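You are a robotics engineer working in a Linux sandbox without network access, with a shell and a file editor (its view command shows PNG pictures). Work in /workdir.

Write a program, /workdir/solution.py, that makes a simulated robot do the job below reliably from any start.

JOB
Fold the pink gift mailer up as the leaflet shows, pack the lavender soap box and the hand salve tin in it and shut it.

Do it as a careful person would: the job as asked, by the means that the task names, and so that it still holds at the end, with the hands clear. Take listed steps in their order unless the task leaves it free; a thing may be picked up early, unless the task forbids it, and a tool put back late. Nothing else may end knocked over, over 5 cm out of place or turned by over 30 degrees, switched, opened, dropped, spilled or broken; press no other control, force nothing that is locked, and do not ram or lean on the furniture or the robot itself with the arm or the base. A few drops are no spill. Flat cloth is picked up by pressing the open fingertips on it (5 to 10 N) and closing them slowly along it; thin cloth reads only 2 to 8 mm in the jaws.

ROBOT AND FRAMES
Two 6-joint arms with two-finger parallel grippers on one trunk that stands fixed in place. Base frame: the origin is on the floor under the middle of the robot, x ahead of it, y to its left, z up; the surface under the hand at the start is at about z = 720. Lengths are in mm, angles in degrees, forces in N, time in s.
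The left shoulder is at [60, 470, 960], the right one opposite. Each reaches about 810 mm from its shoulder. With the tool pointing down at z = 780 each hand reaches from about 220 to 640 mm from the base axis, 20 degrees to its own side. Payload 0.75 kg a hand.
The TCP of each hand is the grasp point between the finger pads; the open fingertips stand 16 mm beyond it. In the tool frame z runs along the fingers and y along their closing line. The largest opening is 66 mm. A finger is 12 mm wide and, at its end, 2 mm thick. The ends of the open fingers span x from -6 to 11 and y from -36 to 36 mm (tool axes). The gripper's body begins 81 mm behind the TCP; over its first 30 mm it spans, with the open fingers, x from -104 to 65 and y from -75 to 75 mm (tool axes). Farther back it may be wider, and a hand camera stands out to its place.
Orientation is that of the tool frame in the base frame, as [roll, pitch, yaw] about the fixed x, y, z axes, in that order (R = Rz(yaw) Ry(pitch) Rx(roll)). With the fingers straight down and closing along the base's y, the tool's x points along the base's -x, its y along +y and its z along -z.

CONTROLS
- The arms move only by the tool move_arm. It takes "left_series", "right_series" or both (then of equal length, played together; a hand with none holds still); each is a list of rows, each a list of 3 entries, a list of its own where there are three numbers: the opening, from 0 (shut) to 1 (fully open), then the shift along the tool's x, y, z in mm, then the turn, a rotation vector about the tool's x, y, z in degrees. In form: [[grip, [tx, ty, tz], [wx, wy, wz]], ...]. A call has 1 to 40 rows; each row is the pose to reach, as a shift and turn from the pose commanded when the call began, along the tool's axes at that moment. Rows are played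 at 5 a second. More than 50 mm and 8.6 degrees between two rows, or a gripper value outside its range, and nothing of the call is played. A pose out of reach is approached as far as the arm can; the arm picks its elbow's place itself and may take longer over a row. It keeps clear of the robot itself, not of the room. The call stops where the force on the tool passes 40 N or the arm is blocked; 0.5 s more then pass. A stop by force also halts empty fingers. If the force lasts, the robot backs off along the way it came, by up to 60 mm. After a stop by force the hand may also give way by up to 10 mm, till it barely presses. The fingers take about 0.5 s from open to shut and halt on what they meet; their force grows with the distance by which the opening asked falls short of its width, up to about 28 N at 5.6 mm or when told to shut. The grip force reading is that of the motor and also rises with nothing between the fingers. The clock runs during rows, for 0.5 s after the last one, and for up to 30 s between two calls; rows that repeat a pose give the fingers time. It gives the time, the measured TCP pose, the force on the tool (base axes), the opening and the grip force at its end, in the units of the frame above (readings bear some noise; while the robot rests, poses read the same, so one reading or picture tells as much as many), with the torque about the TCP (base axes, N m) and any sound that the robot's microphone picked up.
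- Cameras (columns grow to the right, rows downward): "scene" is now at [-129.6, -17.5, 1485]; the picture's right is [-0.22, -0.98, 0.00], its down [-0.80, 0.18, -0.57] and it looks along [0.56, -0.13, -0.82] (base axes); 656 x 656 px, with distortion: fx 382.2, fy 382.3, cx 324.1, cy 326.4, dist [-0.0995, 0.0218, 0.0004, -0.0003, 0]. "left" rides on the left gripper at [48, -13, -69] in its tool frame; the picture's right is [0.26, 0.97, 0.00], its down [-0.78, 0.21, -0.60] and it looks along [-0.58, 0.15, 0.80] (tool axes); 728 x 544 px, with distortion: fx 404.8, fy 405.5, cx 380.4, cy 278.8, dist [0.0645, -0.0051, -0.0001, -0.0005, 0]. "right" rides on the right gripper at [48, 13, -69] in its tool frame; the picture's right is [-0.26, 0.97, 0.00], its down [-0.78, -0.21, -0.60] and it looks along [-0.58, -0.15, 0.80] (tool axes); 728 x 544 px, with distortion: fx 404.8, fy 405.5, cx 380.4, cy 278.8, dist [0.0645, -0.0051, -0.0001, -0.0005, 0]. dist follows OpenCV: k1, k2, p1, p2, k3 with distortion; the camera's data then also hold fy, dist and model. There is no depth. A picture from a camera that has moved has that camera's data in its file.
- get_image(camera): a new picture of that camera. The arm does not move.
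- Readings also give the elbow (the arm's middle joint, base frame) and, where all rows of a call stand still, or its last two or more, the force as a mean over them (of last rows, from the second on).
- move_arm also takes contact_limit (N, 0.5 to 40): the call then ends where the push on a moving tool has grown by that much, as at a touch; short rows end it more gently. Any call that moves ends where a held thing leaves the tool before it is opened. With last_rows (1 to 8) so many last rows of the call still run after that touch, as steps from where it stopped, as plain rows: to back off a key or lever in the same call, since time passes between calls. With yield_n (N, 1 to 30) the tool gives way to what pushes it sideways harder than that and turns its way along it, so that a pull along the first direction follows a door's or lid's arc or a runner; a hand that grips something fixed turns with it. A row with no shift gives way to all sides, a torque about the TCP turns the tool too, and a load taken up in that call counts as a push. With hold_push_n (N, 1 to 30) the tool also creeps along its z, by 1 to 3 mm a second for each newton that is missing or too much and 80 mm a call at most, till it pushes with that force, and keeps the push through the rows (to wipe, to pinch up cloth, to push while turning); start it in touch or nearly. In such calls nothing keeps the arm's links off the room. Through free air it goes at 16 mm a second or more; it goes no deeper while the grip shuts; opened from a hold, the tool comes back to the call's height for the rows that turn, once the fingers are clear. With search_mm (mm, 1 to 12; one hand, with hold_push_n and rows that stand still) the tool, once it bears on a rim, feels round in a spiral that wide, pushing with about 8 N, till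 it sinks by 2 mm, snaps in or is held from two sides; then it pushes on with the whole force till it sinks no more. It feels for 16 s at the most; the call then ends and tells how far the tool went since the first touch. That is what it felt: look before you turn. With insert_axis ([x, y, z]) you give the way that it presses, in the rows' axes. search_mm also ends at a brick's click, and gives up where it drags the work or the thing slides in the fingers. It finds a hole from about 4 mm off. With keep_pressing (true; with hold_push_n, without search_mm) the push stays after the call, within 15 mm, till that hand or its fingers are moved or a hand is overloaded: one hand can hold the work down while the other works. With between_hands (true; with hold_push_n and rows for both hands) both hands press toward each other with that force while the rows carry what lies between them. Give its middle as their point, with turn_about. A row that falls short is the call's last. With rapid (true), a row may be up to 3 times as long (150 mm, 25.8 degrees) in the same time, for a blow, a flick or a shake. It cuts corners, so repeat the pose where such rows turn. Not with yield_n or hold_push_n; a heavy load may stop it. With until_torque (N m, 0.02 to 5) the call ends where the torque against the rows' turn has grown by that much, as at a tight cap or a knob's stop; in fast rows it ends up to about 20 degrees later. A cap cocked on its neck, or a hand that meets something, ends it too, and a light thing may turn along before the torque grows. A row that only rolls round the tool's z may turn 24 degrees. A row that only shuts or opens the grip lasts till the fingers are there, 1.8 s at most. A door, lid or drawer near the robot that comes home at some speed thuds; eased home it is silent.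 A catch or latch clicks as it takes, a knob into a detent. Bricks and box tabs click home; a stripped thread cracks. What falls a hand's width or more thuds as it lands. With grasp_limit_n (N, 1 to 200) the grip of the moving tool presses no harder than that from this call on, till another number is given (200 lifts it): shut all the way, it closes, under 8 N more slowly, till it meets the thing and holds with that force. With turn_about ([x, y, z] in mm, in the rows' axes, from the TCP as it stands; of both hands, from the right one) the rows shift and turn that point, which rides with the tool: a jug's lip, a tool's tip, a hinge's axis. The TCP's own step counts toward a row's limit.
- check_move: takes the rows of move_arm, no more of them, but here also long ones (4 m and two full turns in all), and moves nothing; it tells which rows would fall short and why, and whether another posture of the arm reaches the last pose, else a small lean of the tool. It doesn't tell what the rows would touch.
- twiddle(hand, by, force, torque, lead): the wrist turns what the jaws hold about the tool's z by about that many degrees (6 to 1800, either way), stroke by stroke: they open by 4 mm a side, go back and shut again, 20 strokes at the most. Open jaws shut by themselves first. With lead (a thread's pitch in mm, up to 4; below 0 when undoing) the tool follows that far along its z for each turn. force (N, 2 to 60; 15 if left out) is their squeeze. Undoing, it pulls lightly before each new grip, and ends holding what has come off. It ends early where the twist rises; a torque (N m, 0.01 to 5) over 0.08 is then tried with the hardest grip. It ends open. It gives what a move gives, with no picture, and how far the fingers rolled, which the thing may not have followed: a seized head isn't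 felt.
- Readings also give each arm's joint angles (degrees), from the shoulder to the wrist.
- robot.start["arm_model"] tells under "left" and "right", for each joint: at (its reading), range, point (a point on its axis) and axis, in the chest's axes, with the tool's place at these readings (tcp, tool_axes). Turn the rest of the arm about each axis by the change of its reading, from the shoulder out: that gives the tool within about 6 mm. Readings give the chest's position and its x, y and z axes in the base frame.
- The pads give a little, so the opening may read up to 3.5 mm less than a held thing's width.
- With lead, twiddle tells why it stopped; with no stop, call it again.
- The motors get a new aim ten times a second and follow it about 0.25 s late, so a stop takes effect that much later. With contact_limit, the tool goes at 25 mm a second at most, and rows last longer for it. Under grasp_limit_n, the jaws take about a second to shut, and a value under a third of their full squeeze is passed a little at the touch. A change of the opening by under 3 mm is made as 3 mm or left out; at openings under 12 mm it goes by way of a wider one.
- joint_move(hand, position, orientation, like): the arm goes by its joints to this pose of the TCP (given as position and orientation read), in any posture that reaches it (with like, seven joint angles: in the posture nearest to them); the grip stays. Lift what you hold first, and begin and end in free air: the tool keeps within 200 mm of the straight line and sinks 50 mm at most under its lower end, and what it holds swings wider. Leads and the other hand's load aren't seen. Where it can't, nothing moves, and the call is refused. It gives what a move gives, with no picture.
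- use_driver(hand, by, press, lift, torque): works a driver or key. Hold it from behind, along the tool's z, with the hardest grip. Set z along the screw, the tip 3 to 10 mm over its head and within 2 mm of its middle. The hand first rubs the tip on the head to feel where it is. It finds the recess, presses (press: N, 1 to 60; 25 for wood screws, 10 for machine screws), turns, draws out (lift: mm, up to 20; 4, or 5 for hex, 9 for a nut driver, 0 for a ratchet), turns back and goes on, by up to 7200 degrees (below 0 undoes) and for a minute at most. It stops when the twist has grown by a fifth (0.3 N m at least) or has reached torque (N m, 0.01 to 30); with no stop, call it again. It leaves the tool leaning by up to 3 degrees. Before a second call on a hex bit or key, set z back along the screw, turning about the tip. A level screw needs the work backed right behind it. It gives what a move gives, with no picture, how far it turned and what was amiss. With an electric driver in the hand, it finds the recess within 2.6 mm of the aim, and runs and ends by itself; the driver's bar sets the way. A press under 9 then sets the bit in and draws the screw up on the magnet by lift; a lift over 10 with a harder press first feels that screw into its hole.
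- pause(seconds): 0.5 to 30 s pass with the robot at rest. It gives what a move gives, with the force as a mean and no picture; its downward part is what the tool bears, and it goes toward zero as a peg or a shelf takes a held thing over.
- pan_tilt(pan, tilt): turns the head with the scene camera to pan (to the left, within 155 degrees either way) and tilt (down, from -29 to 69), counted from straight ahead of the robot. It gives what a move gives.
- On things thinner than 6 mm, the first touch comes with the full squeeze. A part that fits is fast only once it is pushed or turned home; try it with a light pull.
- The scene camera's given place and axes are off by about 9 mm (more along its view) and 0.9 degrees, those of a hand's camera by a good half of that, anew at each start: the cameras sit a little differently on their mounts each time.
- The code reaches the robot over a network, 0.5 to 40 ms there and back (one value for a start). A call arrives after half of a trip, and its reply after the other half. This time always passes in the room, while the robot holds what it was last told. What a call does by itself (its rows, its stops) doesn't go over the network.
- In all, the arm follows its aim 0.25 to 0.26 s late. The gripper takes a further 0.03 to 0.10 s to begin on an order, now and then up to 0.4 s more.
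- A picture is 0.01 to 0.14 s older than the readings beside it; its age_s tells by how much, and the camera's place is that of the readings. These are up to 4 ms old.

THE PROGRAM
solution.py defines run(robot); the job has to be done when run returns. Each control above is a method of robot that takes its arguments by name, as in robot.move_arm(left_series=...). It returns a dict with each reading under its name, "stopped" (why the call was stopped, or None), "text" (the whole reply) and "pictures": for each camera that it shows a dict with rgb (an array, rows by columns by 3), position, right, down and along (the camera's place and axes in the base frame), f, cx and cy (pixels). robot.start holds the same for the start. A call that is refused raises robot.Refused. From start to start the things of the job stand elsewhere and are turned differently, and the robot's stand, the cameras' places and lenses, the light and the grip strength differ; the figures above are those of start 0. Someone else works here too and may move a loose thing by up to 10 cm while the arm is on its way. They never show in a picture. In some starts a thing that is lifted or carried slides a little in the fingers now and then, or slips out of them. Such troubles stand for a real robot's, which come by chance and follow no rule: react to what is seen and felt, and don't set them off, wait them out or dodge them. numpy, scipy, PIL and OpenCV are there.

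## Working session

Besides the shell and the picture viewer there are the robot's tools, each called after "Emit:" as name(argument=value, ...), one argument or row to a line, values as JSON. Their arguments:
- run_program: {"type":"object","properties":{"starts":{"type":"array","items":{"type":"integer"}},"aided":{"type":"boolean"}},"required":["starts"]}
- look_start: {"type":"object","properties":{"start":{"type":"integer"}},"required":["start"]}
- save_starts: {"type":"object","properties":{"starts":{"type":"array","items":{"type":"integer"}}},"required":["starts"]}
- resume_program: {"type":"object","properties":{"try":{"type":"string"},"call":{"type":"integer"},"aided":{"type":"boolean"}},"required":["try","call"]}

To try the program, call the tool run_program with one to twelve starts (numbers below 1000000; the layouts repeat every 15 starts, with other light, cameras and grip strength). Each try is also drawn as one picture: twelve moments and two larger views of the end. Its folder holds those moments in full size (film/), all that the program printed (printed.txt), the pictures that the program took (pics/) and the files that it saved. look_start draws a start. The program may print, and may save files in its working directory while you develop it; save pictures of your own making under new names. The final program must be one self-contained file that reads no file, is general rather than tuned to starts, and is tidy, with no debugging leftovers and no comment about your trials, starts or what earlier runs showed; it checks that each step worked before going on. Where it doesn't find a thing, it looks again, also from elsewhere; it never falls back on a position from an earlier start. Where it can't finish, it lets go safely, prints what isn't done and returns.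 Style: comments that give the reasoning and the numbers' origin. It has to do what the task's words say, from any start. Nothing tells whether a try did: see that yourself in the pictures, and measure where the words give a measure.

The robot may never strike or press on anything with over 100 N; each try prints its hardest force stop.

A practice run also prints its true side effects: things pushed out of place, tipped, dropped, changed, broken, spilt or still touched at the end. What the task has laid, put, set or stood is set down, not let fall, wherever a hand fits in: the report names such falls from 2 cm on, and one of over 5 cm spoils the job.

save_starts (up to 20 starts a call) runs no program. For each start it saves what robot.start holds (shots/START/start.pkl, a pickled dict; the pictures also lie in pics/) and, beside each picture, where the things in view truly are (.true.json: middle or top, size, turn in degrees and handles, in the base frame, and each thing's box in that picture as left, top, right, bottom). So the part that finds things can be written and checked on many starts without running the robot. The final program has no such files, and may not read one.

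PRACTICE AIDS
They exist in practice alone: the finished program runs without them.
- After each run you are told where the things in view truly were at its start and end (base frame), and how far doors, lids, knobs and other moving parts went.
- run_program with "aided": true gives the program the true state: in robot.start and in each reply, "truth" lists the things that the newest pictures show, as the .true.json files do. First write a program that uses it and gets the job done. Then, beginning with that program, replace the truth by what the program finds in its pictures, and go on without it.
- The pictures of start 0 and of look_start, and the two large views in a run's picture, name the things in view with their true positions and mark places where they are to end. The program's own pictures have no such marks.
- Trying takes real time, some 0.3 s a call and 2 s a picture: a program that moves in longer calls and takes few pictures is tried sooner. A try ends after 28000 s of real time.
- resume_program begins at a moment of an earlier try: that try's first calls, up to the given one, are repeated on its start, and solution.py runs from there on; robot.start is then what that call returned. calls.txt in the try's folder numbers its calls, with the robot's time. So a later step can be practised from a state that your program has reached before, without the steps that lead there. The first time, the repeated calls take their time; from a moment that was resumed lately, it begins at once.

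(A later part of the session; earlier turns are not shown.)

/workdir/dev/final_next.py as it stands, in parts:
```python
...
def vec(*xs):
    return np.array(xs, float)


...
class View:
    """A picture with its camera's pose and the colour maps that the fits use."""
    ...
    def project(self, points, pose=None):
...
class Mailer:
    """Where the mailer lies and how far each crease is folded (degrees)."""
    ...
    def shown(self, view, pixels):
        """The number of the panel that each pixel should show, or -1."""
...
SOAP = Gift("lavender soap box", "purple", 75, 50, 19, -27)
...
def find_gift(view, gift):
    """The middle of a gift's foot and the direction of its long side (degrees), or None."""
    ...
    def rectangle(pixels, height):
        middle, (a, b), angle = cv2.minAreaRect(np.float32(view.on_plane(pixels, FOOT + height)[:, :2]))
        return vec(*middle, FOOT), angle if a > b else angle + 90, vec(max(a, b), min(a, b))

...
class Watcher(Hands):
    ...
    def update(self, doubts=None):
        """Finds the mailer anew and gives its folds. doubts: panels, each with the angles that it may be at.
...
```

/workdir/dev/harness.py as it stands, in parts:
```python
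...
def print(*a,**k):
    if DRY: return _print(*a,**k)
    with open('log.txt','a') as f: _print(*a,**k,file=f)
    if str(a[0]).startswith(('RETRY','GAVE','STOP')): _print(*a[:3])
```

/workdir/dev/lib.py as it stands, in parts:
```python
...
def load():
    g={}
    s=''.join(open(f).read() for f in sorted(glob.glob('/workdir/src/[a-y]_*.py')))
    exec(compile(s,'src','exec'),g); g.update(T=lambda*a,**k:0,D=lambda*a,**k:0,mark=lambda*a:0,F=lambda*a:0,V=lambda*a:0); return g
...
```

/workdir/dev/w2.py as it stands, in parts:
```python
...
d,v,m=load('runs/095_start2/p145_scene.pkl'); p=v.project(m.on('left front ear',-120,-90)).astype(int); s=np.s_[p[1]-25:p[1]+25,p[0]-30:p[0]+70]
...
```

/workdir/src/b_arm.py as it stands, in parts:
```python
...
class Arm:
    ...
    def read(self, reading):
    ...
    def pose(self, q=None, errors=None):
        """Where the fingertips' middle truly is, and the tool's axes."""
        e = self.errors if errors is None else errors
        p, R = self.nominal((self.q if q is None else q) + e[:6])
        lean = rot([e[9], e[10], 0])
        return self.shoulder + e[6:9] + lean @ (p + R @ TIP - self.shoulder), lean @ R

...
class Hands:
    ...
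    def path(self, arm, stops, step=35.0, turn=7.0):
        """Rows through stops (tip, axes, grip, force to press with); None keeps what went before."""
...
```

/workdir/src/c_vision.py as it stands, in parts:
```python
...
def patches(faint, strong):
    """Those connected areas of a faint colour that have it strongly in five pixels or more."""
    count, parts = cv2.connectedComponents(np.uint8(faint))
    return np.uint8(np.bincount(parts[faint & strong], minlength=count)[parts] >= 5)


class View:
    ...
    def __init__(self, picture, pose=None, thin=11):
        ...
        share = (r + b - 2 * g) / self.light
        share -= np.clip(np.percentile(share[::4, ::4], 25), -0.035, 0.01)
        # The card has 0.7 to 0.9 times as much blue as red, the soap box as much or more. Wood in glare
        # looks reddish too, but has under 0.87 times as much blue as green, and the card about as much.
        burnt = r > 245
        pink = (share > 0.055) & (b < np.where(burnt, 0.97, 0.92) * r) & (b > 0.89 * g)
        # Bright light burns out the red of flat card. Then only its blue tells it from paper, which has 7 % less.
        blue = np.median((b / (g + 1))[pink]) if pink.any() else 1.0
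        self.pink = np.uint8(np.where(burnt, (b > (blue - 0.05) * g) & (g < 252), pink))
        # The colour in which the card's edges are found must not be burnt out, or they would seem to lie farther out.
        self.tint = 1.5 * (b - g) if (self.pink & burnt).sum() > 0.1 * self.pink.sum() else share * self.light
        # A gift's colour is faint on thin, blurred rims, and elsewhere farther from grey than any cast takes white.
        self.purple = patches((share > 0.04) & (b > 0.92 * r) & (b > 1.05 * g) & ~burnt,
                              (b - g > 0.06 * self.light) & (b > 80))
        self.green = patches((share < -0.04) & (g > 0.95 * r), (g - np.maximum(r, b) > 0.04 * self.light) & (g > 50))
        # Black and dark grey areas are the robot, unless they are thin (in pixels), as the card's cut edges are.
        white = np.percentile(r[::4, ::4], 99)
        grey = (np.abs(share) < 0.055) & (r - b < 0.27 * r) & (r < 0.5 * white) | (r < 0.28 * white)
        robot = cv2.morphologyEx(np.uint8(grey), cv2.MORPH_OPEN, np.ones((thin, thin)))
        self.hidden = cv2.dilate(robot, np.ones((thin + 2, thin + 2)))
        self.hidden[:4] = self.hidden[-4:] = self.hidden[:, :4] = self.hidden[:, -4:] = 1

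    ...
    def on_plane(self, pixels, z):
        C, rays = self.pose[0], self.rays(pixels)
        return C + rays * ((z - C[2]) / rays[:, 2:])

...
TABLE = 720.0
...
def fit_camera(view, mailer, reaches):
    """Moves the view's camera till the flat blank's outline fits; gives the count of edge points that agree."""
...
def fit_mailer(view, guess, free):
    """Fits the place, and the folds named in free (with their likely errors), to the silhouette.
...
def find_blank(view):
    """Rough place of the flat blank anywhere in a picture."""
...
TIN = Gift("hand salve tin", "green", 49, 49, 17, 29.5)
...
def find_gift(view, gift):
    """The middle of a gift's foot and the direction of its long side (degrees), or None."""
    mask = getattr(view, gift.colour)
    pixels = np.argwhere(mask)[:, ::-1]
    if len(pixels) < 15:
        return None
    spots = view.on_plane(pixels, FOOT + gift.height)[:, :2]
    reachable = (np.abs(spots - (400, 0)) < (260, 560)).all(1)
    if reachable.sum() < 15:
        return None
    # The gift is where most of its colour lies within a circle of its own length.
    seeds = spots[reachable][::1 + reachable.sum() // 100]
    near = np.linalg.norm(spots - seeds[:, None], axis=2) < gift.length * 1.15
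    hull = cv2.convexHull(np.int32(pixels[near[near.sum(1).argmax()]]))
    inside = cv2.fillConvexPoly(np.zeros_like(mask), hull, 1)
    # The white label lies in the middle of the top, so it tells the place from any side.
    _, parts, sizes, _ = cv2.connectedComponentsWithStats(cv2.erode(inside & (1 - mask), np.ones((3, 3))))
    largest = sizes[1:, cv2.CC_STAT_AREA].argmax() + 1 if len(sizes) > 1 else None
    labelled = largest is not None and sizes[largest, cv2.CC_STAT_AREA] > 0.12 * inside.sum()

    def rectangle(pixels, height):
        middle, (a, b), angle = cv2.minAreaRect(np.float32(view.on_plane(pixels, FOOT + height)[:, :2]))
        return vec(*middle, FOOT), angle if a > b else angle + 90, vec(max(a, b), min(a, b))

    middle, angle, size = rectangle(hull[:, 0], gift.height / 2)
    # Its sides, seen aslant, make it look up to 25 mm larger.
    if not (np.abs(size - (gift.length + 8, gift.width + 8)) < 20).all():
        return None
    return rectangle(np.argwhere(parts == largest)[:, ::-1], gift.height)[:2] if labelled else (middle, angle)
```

View /tmp/z.png

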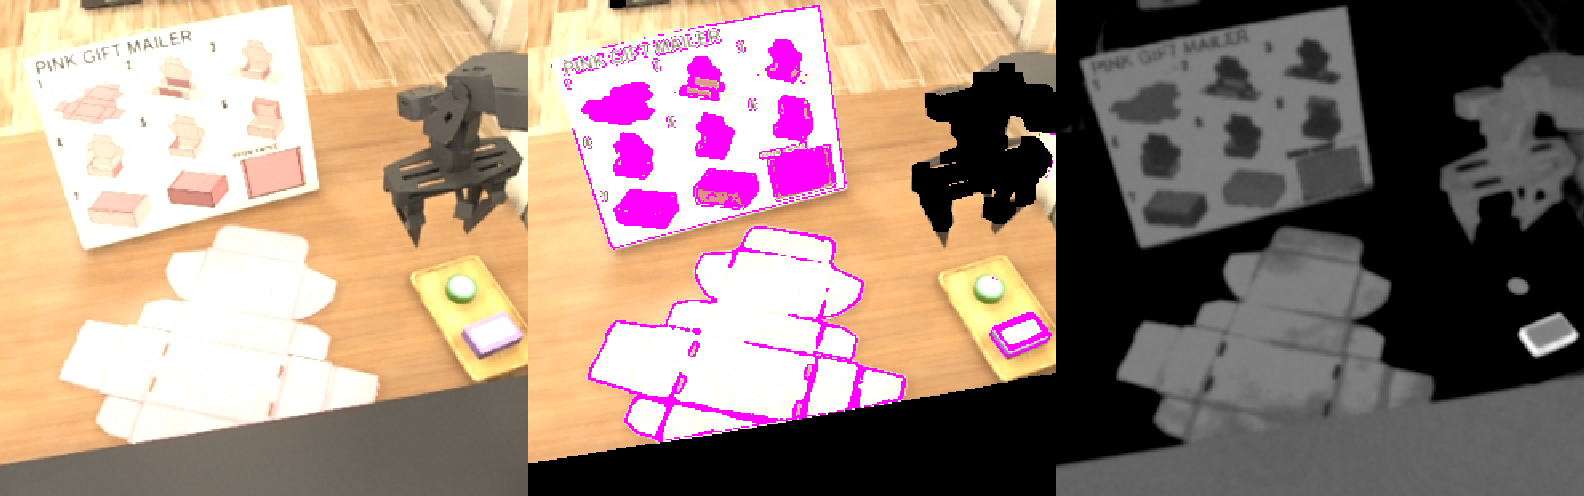

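```bash
cd /workdir && python3 -c "
import cv2,numpy as np
d='runs/122_start315/pics/'
ims=[cv2.resize(cv2.imread(d+n+'.png'),(480,480 if 'scene' in n else 360)) for n in ('000_scene','006_scene','008_scene','010_scene','012_scene','000_left','000_right')]
for n,i in zip(range(9),ims): print(i.mean(), np.median(i))
ims=[np.vstack([i,np.zeros((480-len(i),480,3),'uint8')]) for i in ims]+[ims[0]*0]
cv2.imwrite('/tmp/z.png',np.vstack([np.hstack(ims[:4]),np.hstack(ims[4:])]))"; cat dev/vburn.py | head -60; ls shots | tr '\n' ' '
```

```text
155.2979007523148 127.0
158.67245225694444 133.0
174.37194878472224 179.0
180.9479181134259 201.0
161.8546166087963 140.0
135.4794174382716 156.0
130.57835648148148 134.0
import sys,glob,pickle; import numpy as np, cv2
sys.path[:0]=['/workdir','/tmp']; import solution as N, sol_old as O
from multiprocessing import Pool
def fit(S,d,gain):
    pic=dict(d['pic']); pic['rgb']=np.clip(pic['rgb']*gain,0,255).astype(np.uint8)
    v=S.View(pic,d['pose'],3); m=S.Mailer(*d['mailer'])
    m=S.search(v,m,15,5); f,a=S.fit_mailer(v,S.search(v,m,12,4,4),dict.fromkeys(S.CREASES,2.0)|{'back':6.0})
    return np.r_[f.place,f.folds['back'],a],v
def one(f):
    d=pickle.load(open(f,'rb'))
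    if d['pose'] is None or d['mailer'] is None: return
    o,v=fit(O,d,1)
    if o[4]<0.6: return
    g=np.percentile(v.rgb[...,1][v.pink>0],97)
    ref=pickle.load(open(sorted(glob.glob(f.rsplit('/',1)[0]+'/p*_scene.pkl'))[0],'rb')); rv=O.View(ref['pic'],None,3); g=np.percentile(rv.rgb[...,1][rv.pink>0],90)
    return [o,fit(N,d,1)[0],fit(O,d,222/g)[0],fit(N,d,222/g)[0],fit(O,d,244/g)[0],fit(N,d,244/g)[0]]
if __name__=='__main__':
    fs=sorted(glob.glob('/workdir/runs/09[58]*/p*_scene.pkl'))[::int(sys.argv[1])]
    R=np.array([r for r in Pool(2).map(one,fs) if r is not None]); print(R.shape)
    np.set_printoptions(precision=2,suppress=True)
    for k,n in enumerate('old new old222 new222 old244 new244'.split()):
        e=R[:,k]-R[:,0]; print(n,'agree',np.percentile(R[:,k,4],[0,5,25,50]),'mean',np.median(e[:,:4],0),'p90',np.percentile(abs(e[:,:4]),90,0),'max',abs(e[:,:4]).max(0))
0 1 10 102 11 12 13 14 2 200 201 202 203 204 205 206 207 208 209 210 211 212 213 214 215 216 217 218 219 220 221 222 223 224 225 226 227 228 229 230 231 232 233 234 235 236 237 238 239 240 241 242 243 244 245 246 247 248 249 250 251 252 253 254 255 256 257 258 3 4 5 6 7 8 9 
```

View /tmp/z.png

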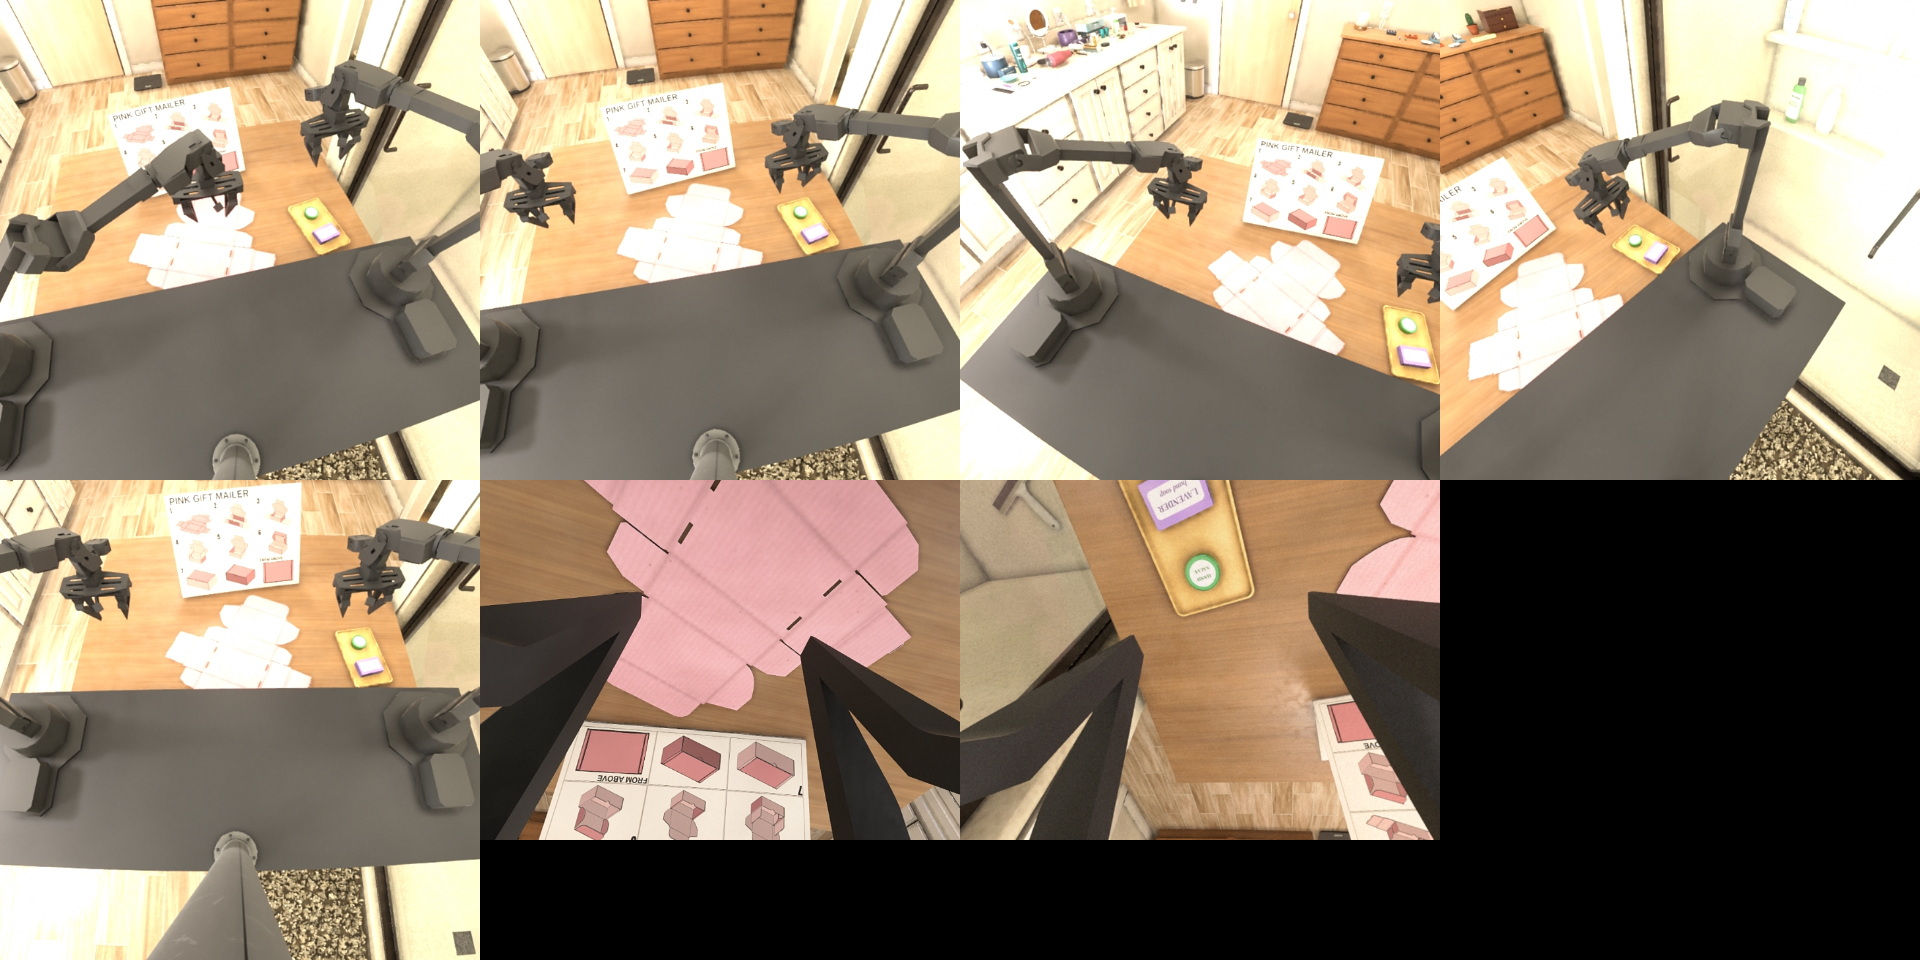

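Emit:
save_starts(
  starts=[315,500,501,502,503,504,505,506,507,508,509,510,511,512,513,514,515,516,517,518],
)

```text
shots/315: start.pkl, pics/000_scene.true.json, pics/000_right.true.json, pics/000_left.true.json
shots/500: start.pkl, pics/000_scene.true.json, pics/000_right.true.json, pics/000_left.true.json
shots/501: start.pkl, pics/000_scene.true.json, pics/000_right.true.json, pics/000_left.true.json
shots/502: start.pkl, pics/000_scene.true.json, pics/000_right.true.json, pics/000_left.true.json
shots/503: start.pkl, pics/000_scene.true.json, pics/000_right.true.json, pics/000_left.true.json
shots/504: start.pkl, pics/000_scene.true.json, pics/000_right.true.json, pics/000_left.true.json
shots/505: start.pkl, pics/000_scene.true.json, pics/000_right.true.json, pics/000_left.true.json
shots/506: start.pkl, pics/000_scene.true.json, pics/000_right.true.json, pics/000_left.true.json
shots/507: start.pkl, pics/000_scene.true.json, pics/000_right.true.json, pics/000_left.true.json
shots/508: start.pkl, pics/000_scene.true.json, pics/000_right.true.json, pics/000_left.true.json
shots/509: start.pkl, pics/000_scene.true.json, pics/000_right.true.json, pics/000_left.true.json
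shots/510: start.pkl, pics/000_scene.true.json, pics/000_right.true.json, pics/000_left.true.json
shots/511: start.pkl, pics/000_scene.true.json, pics/000_right.true.json, pics/000_left.true.json
shots/512: start.pkl, pics/000_scene.true.json, pics/000_right.true.json, pics/000_left.true.json
shots/513: start.pkl, pics/000_scene.true.json, pics/000_right.true.json, pics/000_left.true.json
shots/514: start.pkl, pics/000_scene.true.json, pics/000_right.true.json, pics/000_left.true.json
shots/515: start.pkl, pics/000_scene.true.json, pics/000_right.true.json, pics/000_left.true.json
shots/516: start.pkl, pics/000_scene.true.json, pics/000_right.true.json, pics/000_left.true.json
shots/517: start.pkl, pics/000_scene.true.json, pics/000_right.true.json, pics/000_left.true.json
shots/518: start.pkl, pics/000_scene.true.json, pics/000_right.true.json, pics/000_left.true.json
```

```bash
cd /workdir && ls runs/122_start311/pics | tail -24 | tr '\n' ' '; echo; ls runs/122_start314/pics | tr '\n' ' '; sed -n '195,235p' runs/122_start314/calls.txt | tr '\n' ';'
```

```text
333_scene.json 333_scene.png 334_scene.json 334_scene.png 337_right.json 337_right.png 344_scene.json 344_scene.png 345_scene.json 345_scene.png 348_right.json 348_right.png 355_scene.json 355_scene.png 356_scene.json 356_scene.png 359_right.json 359_right.png 366_scene.json 366_scene.png 367_scene.json 367_scene.png 370_right.json 370_right.png 
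000_left.json 000_left.png 000_right.json 000_right.png 000_scene.json 000_scene.png 006_scene.json 006_scene.png 010_left.json 010_left.png 013_left.json 013_left.png 017_left.json 017_left.png 021_left.json 021_left.png 025_left.json 025_left.png 028_left.json 028_left.png 033_right.json 033_right.png 037_right.json 037_right.png 041_right.json 041_right.png 044_right.json 044_right.png 048_right.json 048_right.png 052_right.json 052_right.png 054_scene.json 054_scene.png 055_scene.json 055_scene.png 061_scene.json 061_scene.png 067_scene.json 067_scene.png 072_scene.json 072_scene.png 089_scene.json 089_scene.png 096_scene.json 096_scene.png 100_scene.json 100_scene.png 125_scene.json 125_scene.png 126_scene.json 126_scene.png 132_scene.json 132_scene.png 136_scene.json 136_scene.png 161_scene.json 161_scene.png 162_scene.json 162_scene.png 166_scene.json 166_scene.png 170_scene.json 170_scene.png 176_scene.json 176_scene.png 177_scene.json 177_scene.png 181_scene.json 181_scene.png 185_scene.json 185_scene.png 191_scene.json 191_scene.png 192_scene.json 192_scene.png 196_scene.json 196_scene.png 218_scene.json 218_scene.png 233_scene.json 233_scene.png 270_scene.json 270_scene.png 272_scene.json 272_scene.png 278_scene.json 278_scene.png 286_scene.json 286_scene.png 291_scene.json 291_scene.png 293_scene.json 293_scene.png 299_scene.json 299_scene.png 306_scene.json 306_scene.png 318_scene.json 318_scene.png 351_scene.json 351_scene.png 357_scene.json 357_scene.png 364_scene.json 364_scene.png 376_scene.json 376_scene.png 410_scene.json 410_scene.png 412_scene.json 412_scene.png 195 436.7 s move_arm;196 440.8 s move_arm;197 442.3 s move_arm;198 444.5 s move_arm;199 448.0 s move_arm;200 451.3 s move_arm;201 453.4 s move_arm;202 453.4 s get_image;203 455.5 s move_arm;204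 461.1 s move_arm;205 463.4 s move_arm;206 464.2 s joint_move;207 465.4 s joint_move;208 466.2 s move_arm;209 472.5 s move_arm;210 473.6 s move_arm;211 475.0 s move_arm;212 476.0 s move_arm;213 477.3 s move_arm;214 478.9 s move_arm;215 480.0 s move_arm;216 482.0 s move_arm;217 483.0 s move_arm;218 484.3 s move_arm;219 485.8 s move_arm;220 486.9 s move_arm;221 489.2 s move_arm;222 490.5 s move_arm;223 492.1 s move_arm;224 493.7 s move_arm;225 495.2 s move_arm;226 496.6 s move_arm;227 498.1 s move_arm;228 499.2 s move_arm;229 500.7 s move_arm;230 503.3 s move_arm;231 506.6 s move_arm;232 508.7 s move_arm;233 511.4 s move_arm;234 516.2 s move_arm;235 517.5 s joint_move;
```

Emit:
save_starts(
  starts=[519,520,521,522,523,524,525,526,527,528,529,530,531,532,533,534,535,536,537,538],
)

```text
shots/519: start.pkl, pics/000_scene.true.json, pics/000_right.true.json, pics/000_left.true.json
shots/520: start.pkl, pics/000_scene.true.json, pics/000_right.true.json, pics/000_left.true.json
shots/521: start.pkl, pics/000_scene.true.json, pics/000_right.true.json, pics/000_left.true.json
shots/522: start.pkl, pics/000_scene.true.json, pics/000_right.true.json, pics/000_left.true.json
shots/523: start.pkl, pics/000_scene.true.json, pics/000_right.true.json, pics/000_left.true.json
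shots/524: start.pkl, pics/000_scene.true.json, pics/000_right.true.json, pics/000_left.true.json
shots/525: start.pkl, pics/000_scene.true.json, pics/000_right.true.json, pics/000_left.true.json
shots/526: start.pkl, pics/000_scene.true.json, pics/000_right.true.json, pics/000_left.true.json
shots/527: start.pkl, pics/000_scene.true.json, pics/000_right.true.json, pics/000_left.true.json
shots/528: start.pkl, pics/000_scene.true.json, pics/000_right.true.json, pics/000_left.true.json
shots/529: start.pkl, pics/000_scene.true.json, pics/000_right.true.json, pics/000_left.true.json
shots/530: start.pkl, pics/000_scene.true.json, pics/000_right.true.json, pics/000_left.true.json
shots/531: start.pkl, pics/000_scene.true.json, pics/000_right.true.json, pics/000_left.true.json
shots/532: start.pkl, pics/000_scene.true.json, pics/000_right.true.json, pics/000_left.true.json
shots/533: start.pkl, pics/000_scene.true.json, pics/000_right.true.json, pics/000_left.true.json
shots/534: start.pkl, pics/000_scene.true.json, pics/000_right.true.json, pics/000_left.true.json
shots/535: start.pkl, pics/000_scene.true.json, pics/000_right.true.json, pics/000_left.true.json
shots/536: start.pkl, pics/000_scene.true.json, pics/000_right.true.json, pics/000_left.true.json
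shots/537: start.pkl, pics/000_scene.true.json, pics/000_right.true.json, pics/000_left.true.json
shots/538: start.pkl, pics/000_scene.true.json, pics/000_right.true.json, pics/000_left.true.json
```

Emit:
save_starts(
  starts=[539,540,541,542,543,544,545,546,547,548,549,550,551,552,553,554,555,556,557,558],
)

```text
shots/539: start.pkl, pics/000_scene.true.json, pics/000_right.true.json, pics/000_left.true.json
shots/540: start.pkl, pics/000_scene.true.json, pics/000_right.true.json, pics/000_left.true.json
shots/541: start.pkl, pics/000_scene.true.json, pics/000_right.true.json, pics/000_left.true.json
shots/542: start.pkl, pics/000_scene.true.json, pics/000_right.true.json, pics/000_left.true.json
shots/543: start.pkl, pics/000_scene.true.json, pics/000_right.true.json, pics/000_left.true.json
shots/544: start.pkl, pics/000_scene.true.json, pics/000_right.true.json, pics/000_left.true.json
shots/545: start.pkl, pics/000_scene.true.json, pics/000_right.true.json, pics/000_left.true.json
shots/546: start.pkl, pics/000_scene.true.json, pics/000_right.true.json, pics/000_left.true.json
shots/547: start.pkl, pics/000_scene.true.json, pics/000_right.true.json, pics/000_left.true.json
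shots/548: start.pkl, pics/000_scene.true.json, pics/000_right.true.json, pics/000_left.true.json
shots/549: start.pkl, pics/000_scene.true.json, pics/000_right.true.json, pics/000_left.true.json
shots/550: start.pkl, pics/000_scene.true.json, pics/000_right.true.json, pics/000_left.true.json
shots/551: start.pkl, pics/000_scene.true.json, pics/000_right.true.json, pics/000_left.true.json
shots/552: start.pkl, pics/000_scene.true.json, pics/000_right.true.json, pics/000_left.true.json
shots/553: start.pkl, pics/000_scene.true.json, pics/000_right.true.json, pics/000_left.true.json
shots/554: start.pkl, pics/000_scene.true.json, pics/000_right.true.json, pics/000_left.true.json
shots/555: start.pkl, pics/000_scene.true.json, pics/000_right.true.json, pics/000_left.true.json
shots/556: start.pkl, pics/000_scene.true.json, pics/000_right.true.json, pics/000_left.true.json
shots/557: start.pkl, pics/000_scene.true.json, pics/000_right.true.json, pics/000_left.true.json
shots/558: start.pkl, pics/000_scene.true.json, pics/000_right.true.json, pics/000_left.true.json
```

```bash
cd /workdir && cat > /tmp/v.py <<'EOF'
import sys,os; sys.path.insert(0,'/workdir/dev'); from lib import *; globals().update(load())
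rows=[]
for d in sorted(glob.glob('/workdir/shots/*'),key=lambda s:int(s.split('/')[-1])):
    tr={t['name']:t for t in (lambda j:j['things'] if isinstance(j,dict) else j)(json.load(open(d+'/pics/000_scene.true.json')))}
    if 'pink gift mailer' not in tr: continue
    b=tr['pink gift mailer']; m=Mailer(*b['centre'][:2],b['yaw']); row=[int(d.split('/')[-1])]
    for c in('scene','left','right'):
        v=View(pic(d+f'/pics/000_{c}.png'),thin=3 if c=='scene' else 11)
        px=np.mgrid[0:v.rgb.shape[1]:4,0:v.rgb.shape[0]:4].reshape(2,-1).T
        on=(m.shown(v,px)>=0); col=v.rgb[px[:,1],px[:,0]].astype(float)
        k=on&(col[:,0]>90)&(col[:,2]>0.85*col[:,1])&((col[:,0]>1.1*col[:,1])|(col[:,0]>245))
        w=(col[:,0]>1.2*col[:,1])&(col[:,1]>1.25*col[:,2])&(col[:,0]>60)
        row+=[np.median(col[k,1]) if k.sum()>100 else np.nan, np.median(col[w,1]) if w.sum()>100 else np.nan]
    rows.append(row)
R=np.array(rows); np.set_printoptions(suppress=True,linewidth=200); print(len(R))
for k,n in enumerate('scene_card scene_wood left_card left_wood right_card right_wood'.split()):
    x=R[:,k+1]; o=np.argsort(np.nan_to_num(x,nan=np.nanmedian(x))); print(n,np.nanpercentile(x,[0,5,25,50,75,95,100]),'lo',R[o[:4],0],'hi',[(int(R[i,0]),int(x[i])) for i in o[-8:]])
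EOF
python3 /tmp/v.py
```

```text
135
scene_card [134.  147.  164.5 177.  198.  218.9 255. ] lo [  2. 512. 229. 225.] hi [(233, 218), (215, 221), (223, 222), (509, 229), (537, 230), (102, 232), (525, 244), (315, 255)]
scene_wood [ 83.  105.4 115.5 127.  140.  154.  176. ] lo [236.   2. 225. 229.] hi [(215, 154), (509, 154), (538, 156), (233, 156), (536, 156), (102, 161), (525, 164), (315, 176)]
left_card [124.   134.   147.   160.5  174.   196.45 211.  ] lo [242. 229. 548. 206.] hi [(249, 196), (505, 197), (226, 197), (508, 202), (102, 204), (237, 206), (544, 206), (227, 211)]
left_wood [ 86.   92.  103.  114.  123.  143.3 149. ] lo [206. 240. 242. 212.] hi [(505, 143), (514, 144), (102, 144), (226, 145), (237, 147), (544, 149), (508, 149), (227, 149)]
right_card [125.   135.7  161.   174.5  189.75 220.   254.  ] lo [205. 556. 244. 504.] hi [(102, 216), (541, 220), (234, 220), (539, 220), (555, 223), (237, 233), (241, 241), (254, 254)]
right_wood [ 84.   95.8 112.  123.  134.  150.3 203. ] lo [244.   4. 205. 556.] hi [(541, 150), (505, 151), (525, 154), (555, 155), (241, 155), (234, 163), (237, 164), (254, 203)]
```

```bash
cd /workdir && cat > /tmp/v.py <<'EOF'
import sys,os; sys.path.insert(0,'/workdir/dev'); from lib import *; globals().update(load())
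ims=[]
gx,gy=np.meshgrid(np.arange(900,100,-2.5),np.arange(550,-550,-2.5),indexing='ij'); P=np.stack([gx,gy,gx*0+720],-1)
for f in sorted(glob.glob('/workdir/runs/122_*/pics/006_scene.png')+glob.glob('/workdir/runs/114_start30[3-7]/pics/006_scene.png')):
    v=View(pic(f),thin=3); px=v.project(P).astype(np.float32); im=cv2.remap(v.rgb[...,::-1].copy(),px[...,0],px[...,1],1)
    for x in (600,650): cv2.line(im,(0,int((900-x)/2.5)),(440,int((900-x)/2.5)),(255,0,0),1)
    ims.append(im[:,30:-20])
ims+= [ims[0]*0]*(15-len(ims))
top=np.vstack([np.hstack(ims[i:i+5]) for i in (0,5,10)])
b=[cv2.resize(cv2.imread(f'/workdir/shots/{s}/pics/000_{c}.png'),(390,292)) for s,c in((254,'right'),(241,'right'),(525,'scene'),(2,'scene'),(244,'right'))]
cv2.imwrite('/tmp/z.png',np.vstack([top,np.hstack(b)]))
EOF
python3 /tmp/v.py
```

```text
(no output)
```

View /tmp/z.png

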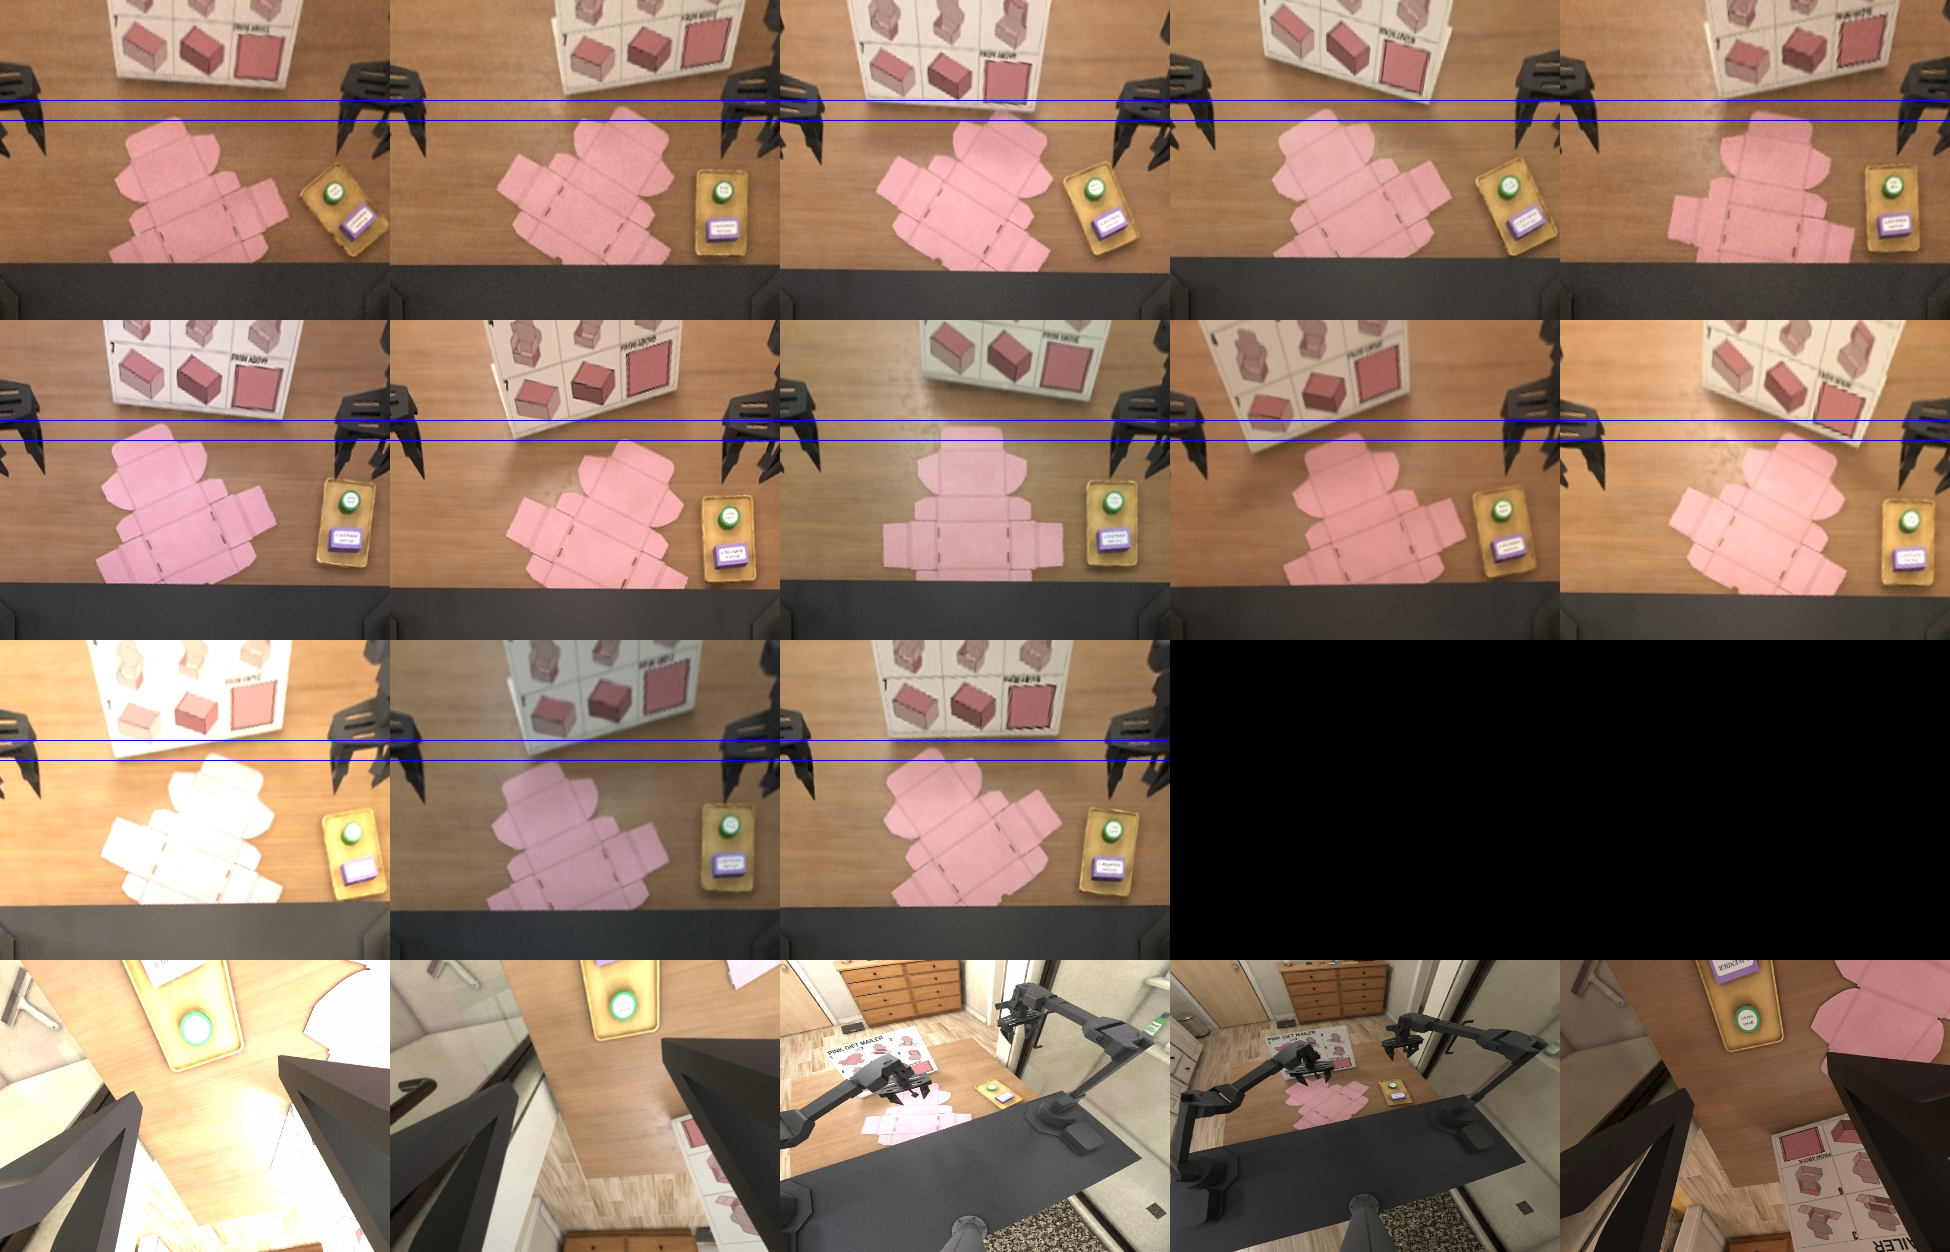

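```bash
cd /workdir && cat > /tmp/v.py <<'EOF'
import sys,os; sys.path.insert(0,'/workdir/dev'); from lib import *; globals().update(load())
d='/workdir/runs/122_start311/pics/'
print(sorted(os.listdir(d))[-34::2])
ims=[]
for n in ('334_scene','345_scene'):
    v=View(pic(d+n+'.png'),thin=3); print(n,find_gift(v,SOAP)); ims.append(cv2.resize(v.rgb[200:380,300:541,::-1],(728,544),interpolation=2))
for n in ('337_right','348_right'):
    v=View(pic(d+n+'.png')); print(n,find_gift(v,SOAP),v.pose[0]); im=v.rgb[...,::-1].copy(); 
    cv2.drawContours(im,cv2.findContours(v.purple,1,1)[0],-1,(0,255,0),1); ims.append(im)
cv2.imwrite('/tmp/z.png',np.vstack([np.hstack(ims[:2]),np.hstack(ims[2:])]))
EOF
python3 /tmp/v.py
```

```text
['314_scene.json', '317_scene.json', '320_scene.json', '321_scene.json', '324_right.json', '333_scene.json', '334_scene.json', '337_right.json', '344_scene.json', '345_scene.json', '348_right.json', '355_scene.json', '356_scene.json', '359_right.json', '366_scene.json', '367_scene.json', '370_right.json']
334_scene (array([ 343.18862915, -280.9147644 ,  723.        ]), 141.9465560913086)
345_scene (array([ 342.99743652, -280.7651062 ,  723.        ]), 141.9465560913086)
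337_right None [ 249.7 -195.2  847.7]
348_right None [ 250.2 -193.8  848.1]
```

View /tmp/z.png

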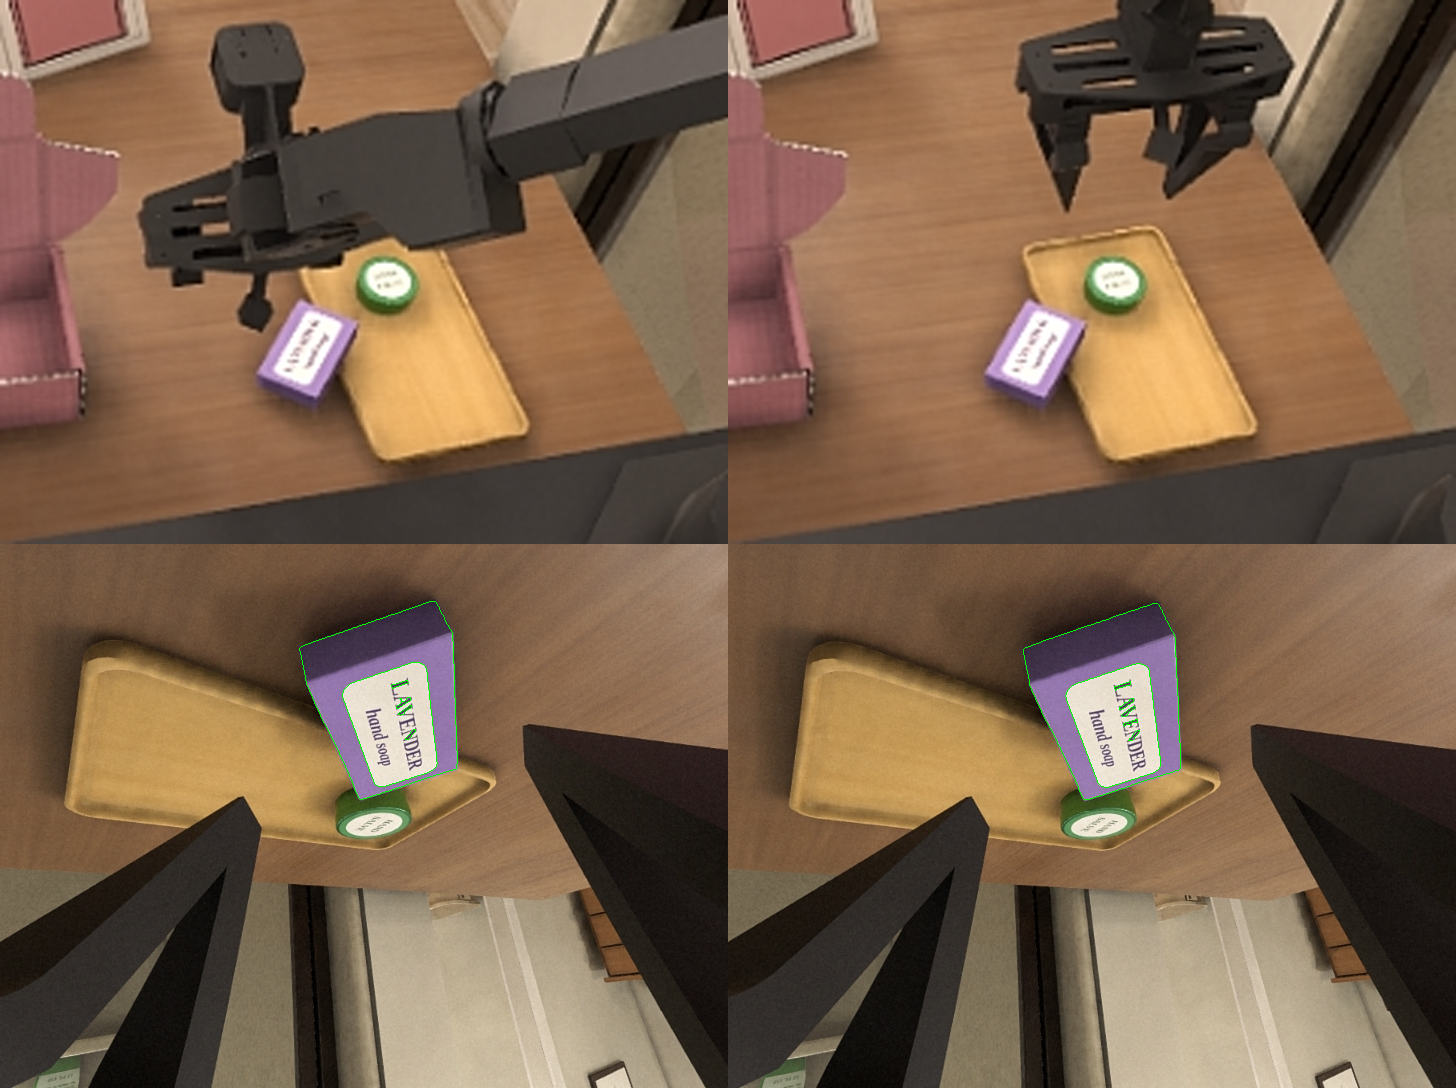

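```bash
cd /workdir && cat > /tmp/e.py <<'EOF'
import sys; sys.path.insert(0,'dev'); from ed import sub
sub('c_vision.py','''        self.pink = np.uint8(np.where(burnt, (b > (blue - 0.05) * g) & (g < 252), pink))
''','''        self.pink = np.uint8(np.where(burnt, b > (blue - 0.05) * g, pink))
        # In still more light, card and paper are both plain white. Then the card is what lies between the hands.
        blank = burnt & (np.maximum(g, b) > 251) & (b > 0.95 * g)
        if blank.any():
            spots = self.on_plane(np.argwhere(blank)[:, ::-1], TABLE)
            self.pink[blank] = (np.abs(spots[:, :2] - (350, 0)) < (260, 330)).all(1)
''')
sub('c_vision.py','''        self.purple = patches((share > 0.04) & (b > 0.92 * r) & (b > 1.05 * g) & ~burnt,
''','''        self.purple = patches((share > 0.04) & (b > 0.92 * r) & (b > np.where(burnt, blue + 0.07, 1.05) * g),
''')
sub('c_vision.py','''        white = np.percentile(r[::4, ::4], 99)
''','''        white = np.percentile(r[::4, ::4], 99) * (1 + blank.mean())
''')
sub('c_vision.py','''    # Its sides, seen aslant, make it look up to 25 mm larger.
    if not (np.abs(size - (gift.length + 8, gift.width + 8)) < 20).all():
''','''    # Its sides, seen aslant, make it look up to 25 mm larger; tilted on the tray's rim, it gains 20 mm more.
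    surplus = size - (gift.length, gift.width)
    if surplus.min() < -12 or surplus.max() > (50 if labelled else 28):
''')
EOF
python3 /tmp/e.py; cp dev/final_122.py /tmp/sol_old.py; cat > /tmp/v.py <<'EOF'
import sys,os; sys.path[:0]=['/workdir/dev','/tmp']; from lib import *; globals().update(load()); import sol_old as O
np.set_printoptions(precision=1,suppress=True,linewidth=200)
d='/workdir/runs/122_start311/pics/'
for n in ('321_scene','324_right','333_scene','337_right'): print(n,find_gift(View(pic(d+n+'.png'),thin=3 if 'scene' in n else 11),SOAP))
for n in (6,8,10,12):
    v=View(pic(f'/workdir/runs/122_start315/pics/{n:03d}_scene.png'),thin=3); b=find_blank(v); print(n,b and (b.place,fit_camera(v,b,(8,6,4,3,2,2)),fit_mailer(v,b,{})[1]),find_gift(v,SOAP),find_gift(v,TIN))
EOF
python3 /tmp/v.py; sed -n '322,334p' runs/122_start311/calls.txt | tr '\n' ';'; cat runs/122_start311/printed.txt | head
```

```text
321_scene (array([ 303.4, -369.3,  723. ]), 95.85136413574219)
324_right (array([ 305., -394.,  723.]), 95.17398595809937)
333_scene (array([ 343.2, -280.9,  723. ]), 141.9465560913086)
337_right None
6 (array([ 320.9,   -2.5, -113.3]), np.int64(311), np.float64(0.9936305732484076)) (array([ 312.7, -411.4,  723. ]), 102.85433673858643) None
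8 (array([ 322.3,    2.4, -113.3]), np.int64(307), np.float64(0.9841269841269841)) (array([ 314.4, -408. ,  723. ]), 104.29112148284912) (array([ 406.4, -390.8,  723. ]), 53.20360565185547)
10 (array([ 316.8,   -9.2, -112.9]), np.int64(309), np.float64(0.9935691318327974)) (array([ 311.4, -417.7,  723. ]), 102.97523403167725) None
12 (array([ 321.1,    0.9, -112.9]), np.int64(310), np.float64(0.9935897435897436)) (array([ 315.9, -408.4,  723. ]), 103.79291725158691) None
322 692.6 s get_image;323 692.9 s get_image;324 696.6 s move_arm;325 698.1 s pause;326 698.1 s get_image;327 698.9 s move_arm;328 699.8 s move_arm;329 700.7 s move_arm;330 702.0 s move_arm;331 704.9 s move_arm;332 705.6 s move_arm;333 705.6 s get_image;334 705.9 s get_image;Trouble with packing the soap at 672 s: the lavender soap box is gone from where it was seen.
Trouble with packing the soap at 685 s: the lavender soap box is gone from where it was seen.
Trouble with packing the soap at 698 s: the lavender soap box is gone from where it was seen.
Trouble with packing the soap at 711 s: the lavender soap box is gone from where it was seen.
Not done: packing the soap, packing the tin, the right wing, the left wing, shutting the lid.
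```

```bash
cd /workdir && cat > /tmp/v.py <<'EOF'
import sys,os; sys.path[:0]=['/workdir/dev','/tmp']; from lib import *
import re
s=''.join(open(f).read() for f in sorted(glob.glob('/workdir/src/[a-y]_*.py'))).replace("    if surplus.min()","    print('surplus',surplus,labelled,near.sum(1).max(),len(pixels),rectangle(np.argwhere(parts == largest)[:, ::-1], gift.height) if labelled else 0)\n    if surplus.min()")
exec(s)
np.set_printoptions(precision=1,suppress=True,linewidth=200)
d='/workdir/runs/122_start311/pics/'
for n in ('321_scene','324_right','333_scene','337_right'): print(n,find_gift(View(pic(d+n+'.png'),thin=3 if 'scene' in n else 11),SOAP))
ims=[]
for n in (6,8,10,12):
    v=View(pic(f'/workdir/runs/122_start315/pics/{n:03d}_scene.png'),thin=3); print(n,find_gift(v,TIN),v.green.sum())
    c=v.project(vec(400,-400,740)).astype(int); im=v.rgb[...,::-1].copy(); a=im.copy(); a[v.green>0]=(0,0,255)
    ims.append(cv2.resize(np.vstack([x[c[1]-20:c[1]+20,c[0]-20:c[0]+20] for x in(im,a)]),None,fx=7,fy=7,interpolation=0))
cv2.imwrite('/tmp/z.png',np.hstack(ims))
EOF
python3 /tmp/v.py; grep -n "get_image" runs/122_start311/calls.txt | tail -22 | tr '\n' ';'
```

```text
surplus [4.1 1.8] True 336 336 (array([ 303.4, -369.3,  723. ]), 95.85136413574219, array([53.9, 22.2]))
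321_scene (array([ 303.4, -369.3,  723. ]), 95.85136413574219)
surplus [36.   9.2] True 12944 12944 (array([ 305., -394.,  723.]), 95.17398595809937, array([68.9, 31.8]))
324_right (array([ 305., -394.,  723.]), 95.17398595809937)
surplus [12.8  1.2] True 367 367 (array([ 343.2, -280.9,  723. ]), 141.9465560913086, array([58.7, 21.9]))
333_scene (array([ 343.2, -280.9,  723. ]), 141.9465560913086)
surplus [57.6 12.9] True 14361 14361 (array([ 360.1, -307. ,  723. ]), 137.78471755981445, array([84.8, 33. ]))
337_right None
surplus [61.1 53.7] False 886 1090 0
6 None 1090
surplus [15.8  6.5] True 320 1041 (array([ 409.9, -396.6,  723. ]), 53.719852447509766, array([29.3, 26. ]))
8 (array([ 409.9, -396.6,  723. ]), 53.719852447509766) 1041
surplus [56.2 54. ] False 721 1504 0
10 None 1504
surplus [61.8 52.4] False 982 1258 0
12 None 1258
229:229 514.5 s get_image;234:234 528.5 s get_image;251:251 577.3 s get_image;259:259 594.0 s get_image;279:279 636.0 s get_image;281:281 636.9 s get_image;284:284 641.6 s get_image;287:287 645.8 s get_image;288:288 646.1 s get_image;291:291 651.7 s get_image;300:300 668.2 s get_image;301:301 668.5 s get_image;304:304 672.1 s get_image;311:311 679.6 s get_image;312:312 679.9 s get_image;315:315 685.1 s get_image;322:322 692.6 s get_image;323:323 692.9 s get_image;326:326 698.1 s get_image;333:333 705.6 s get_image;334:334 705.9 s get_image;337:337 711.2 s get_image;
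```

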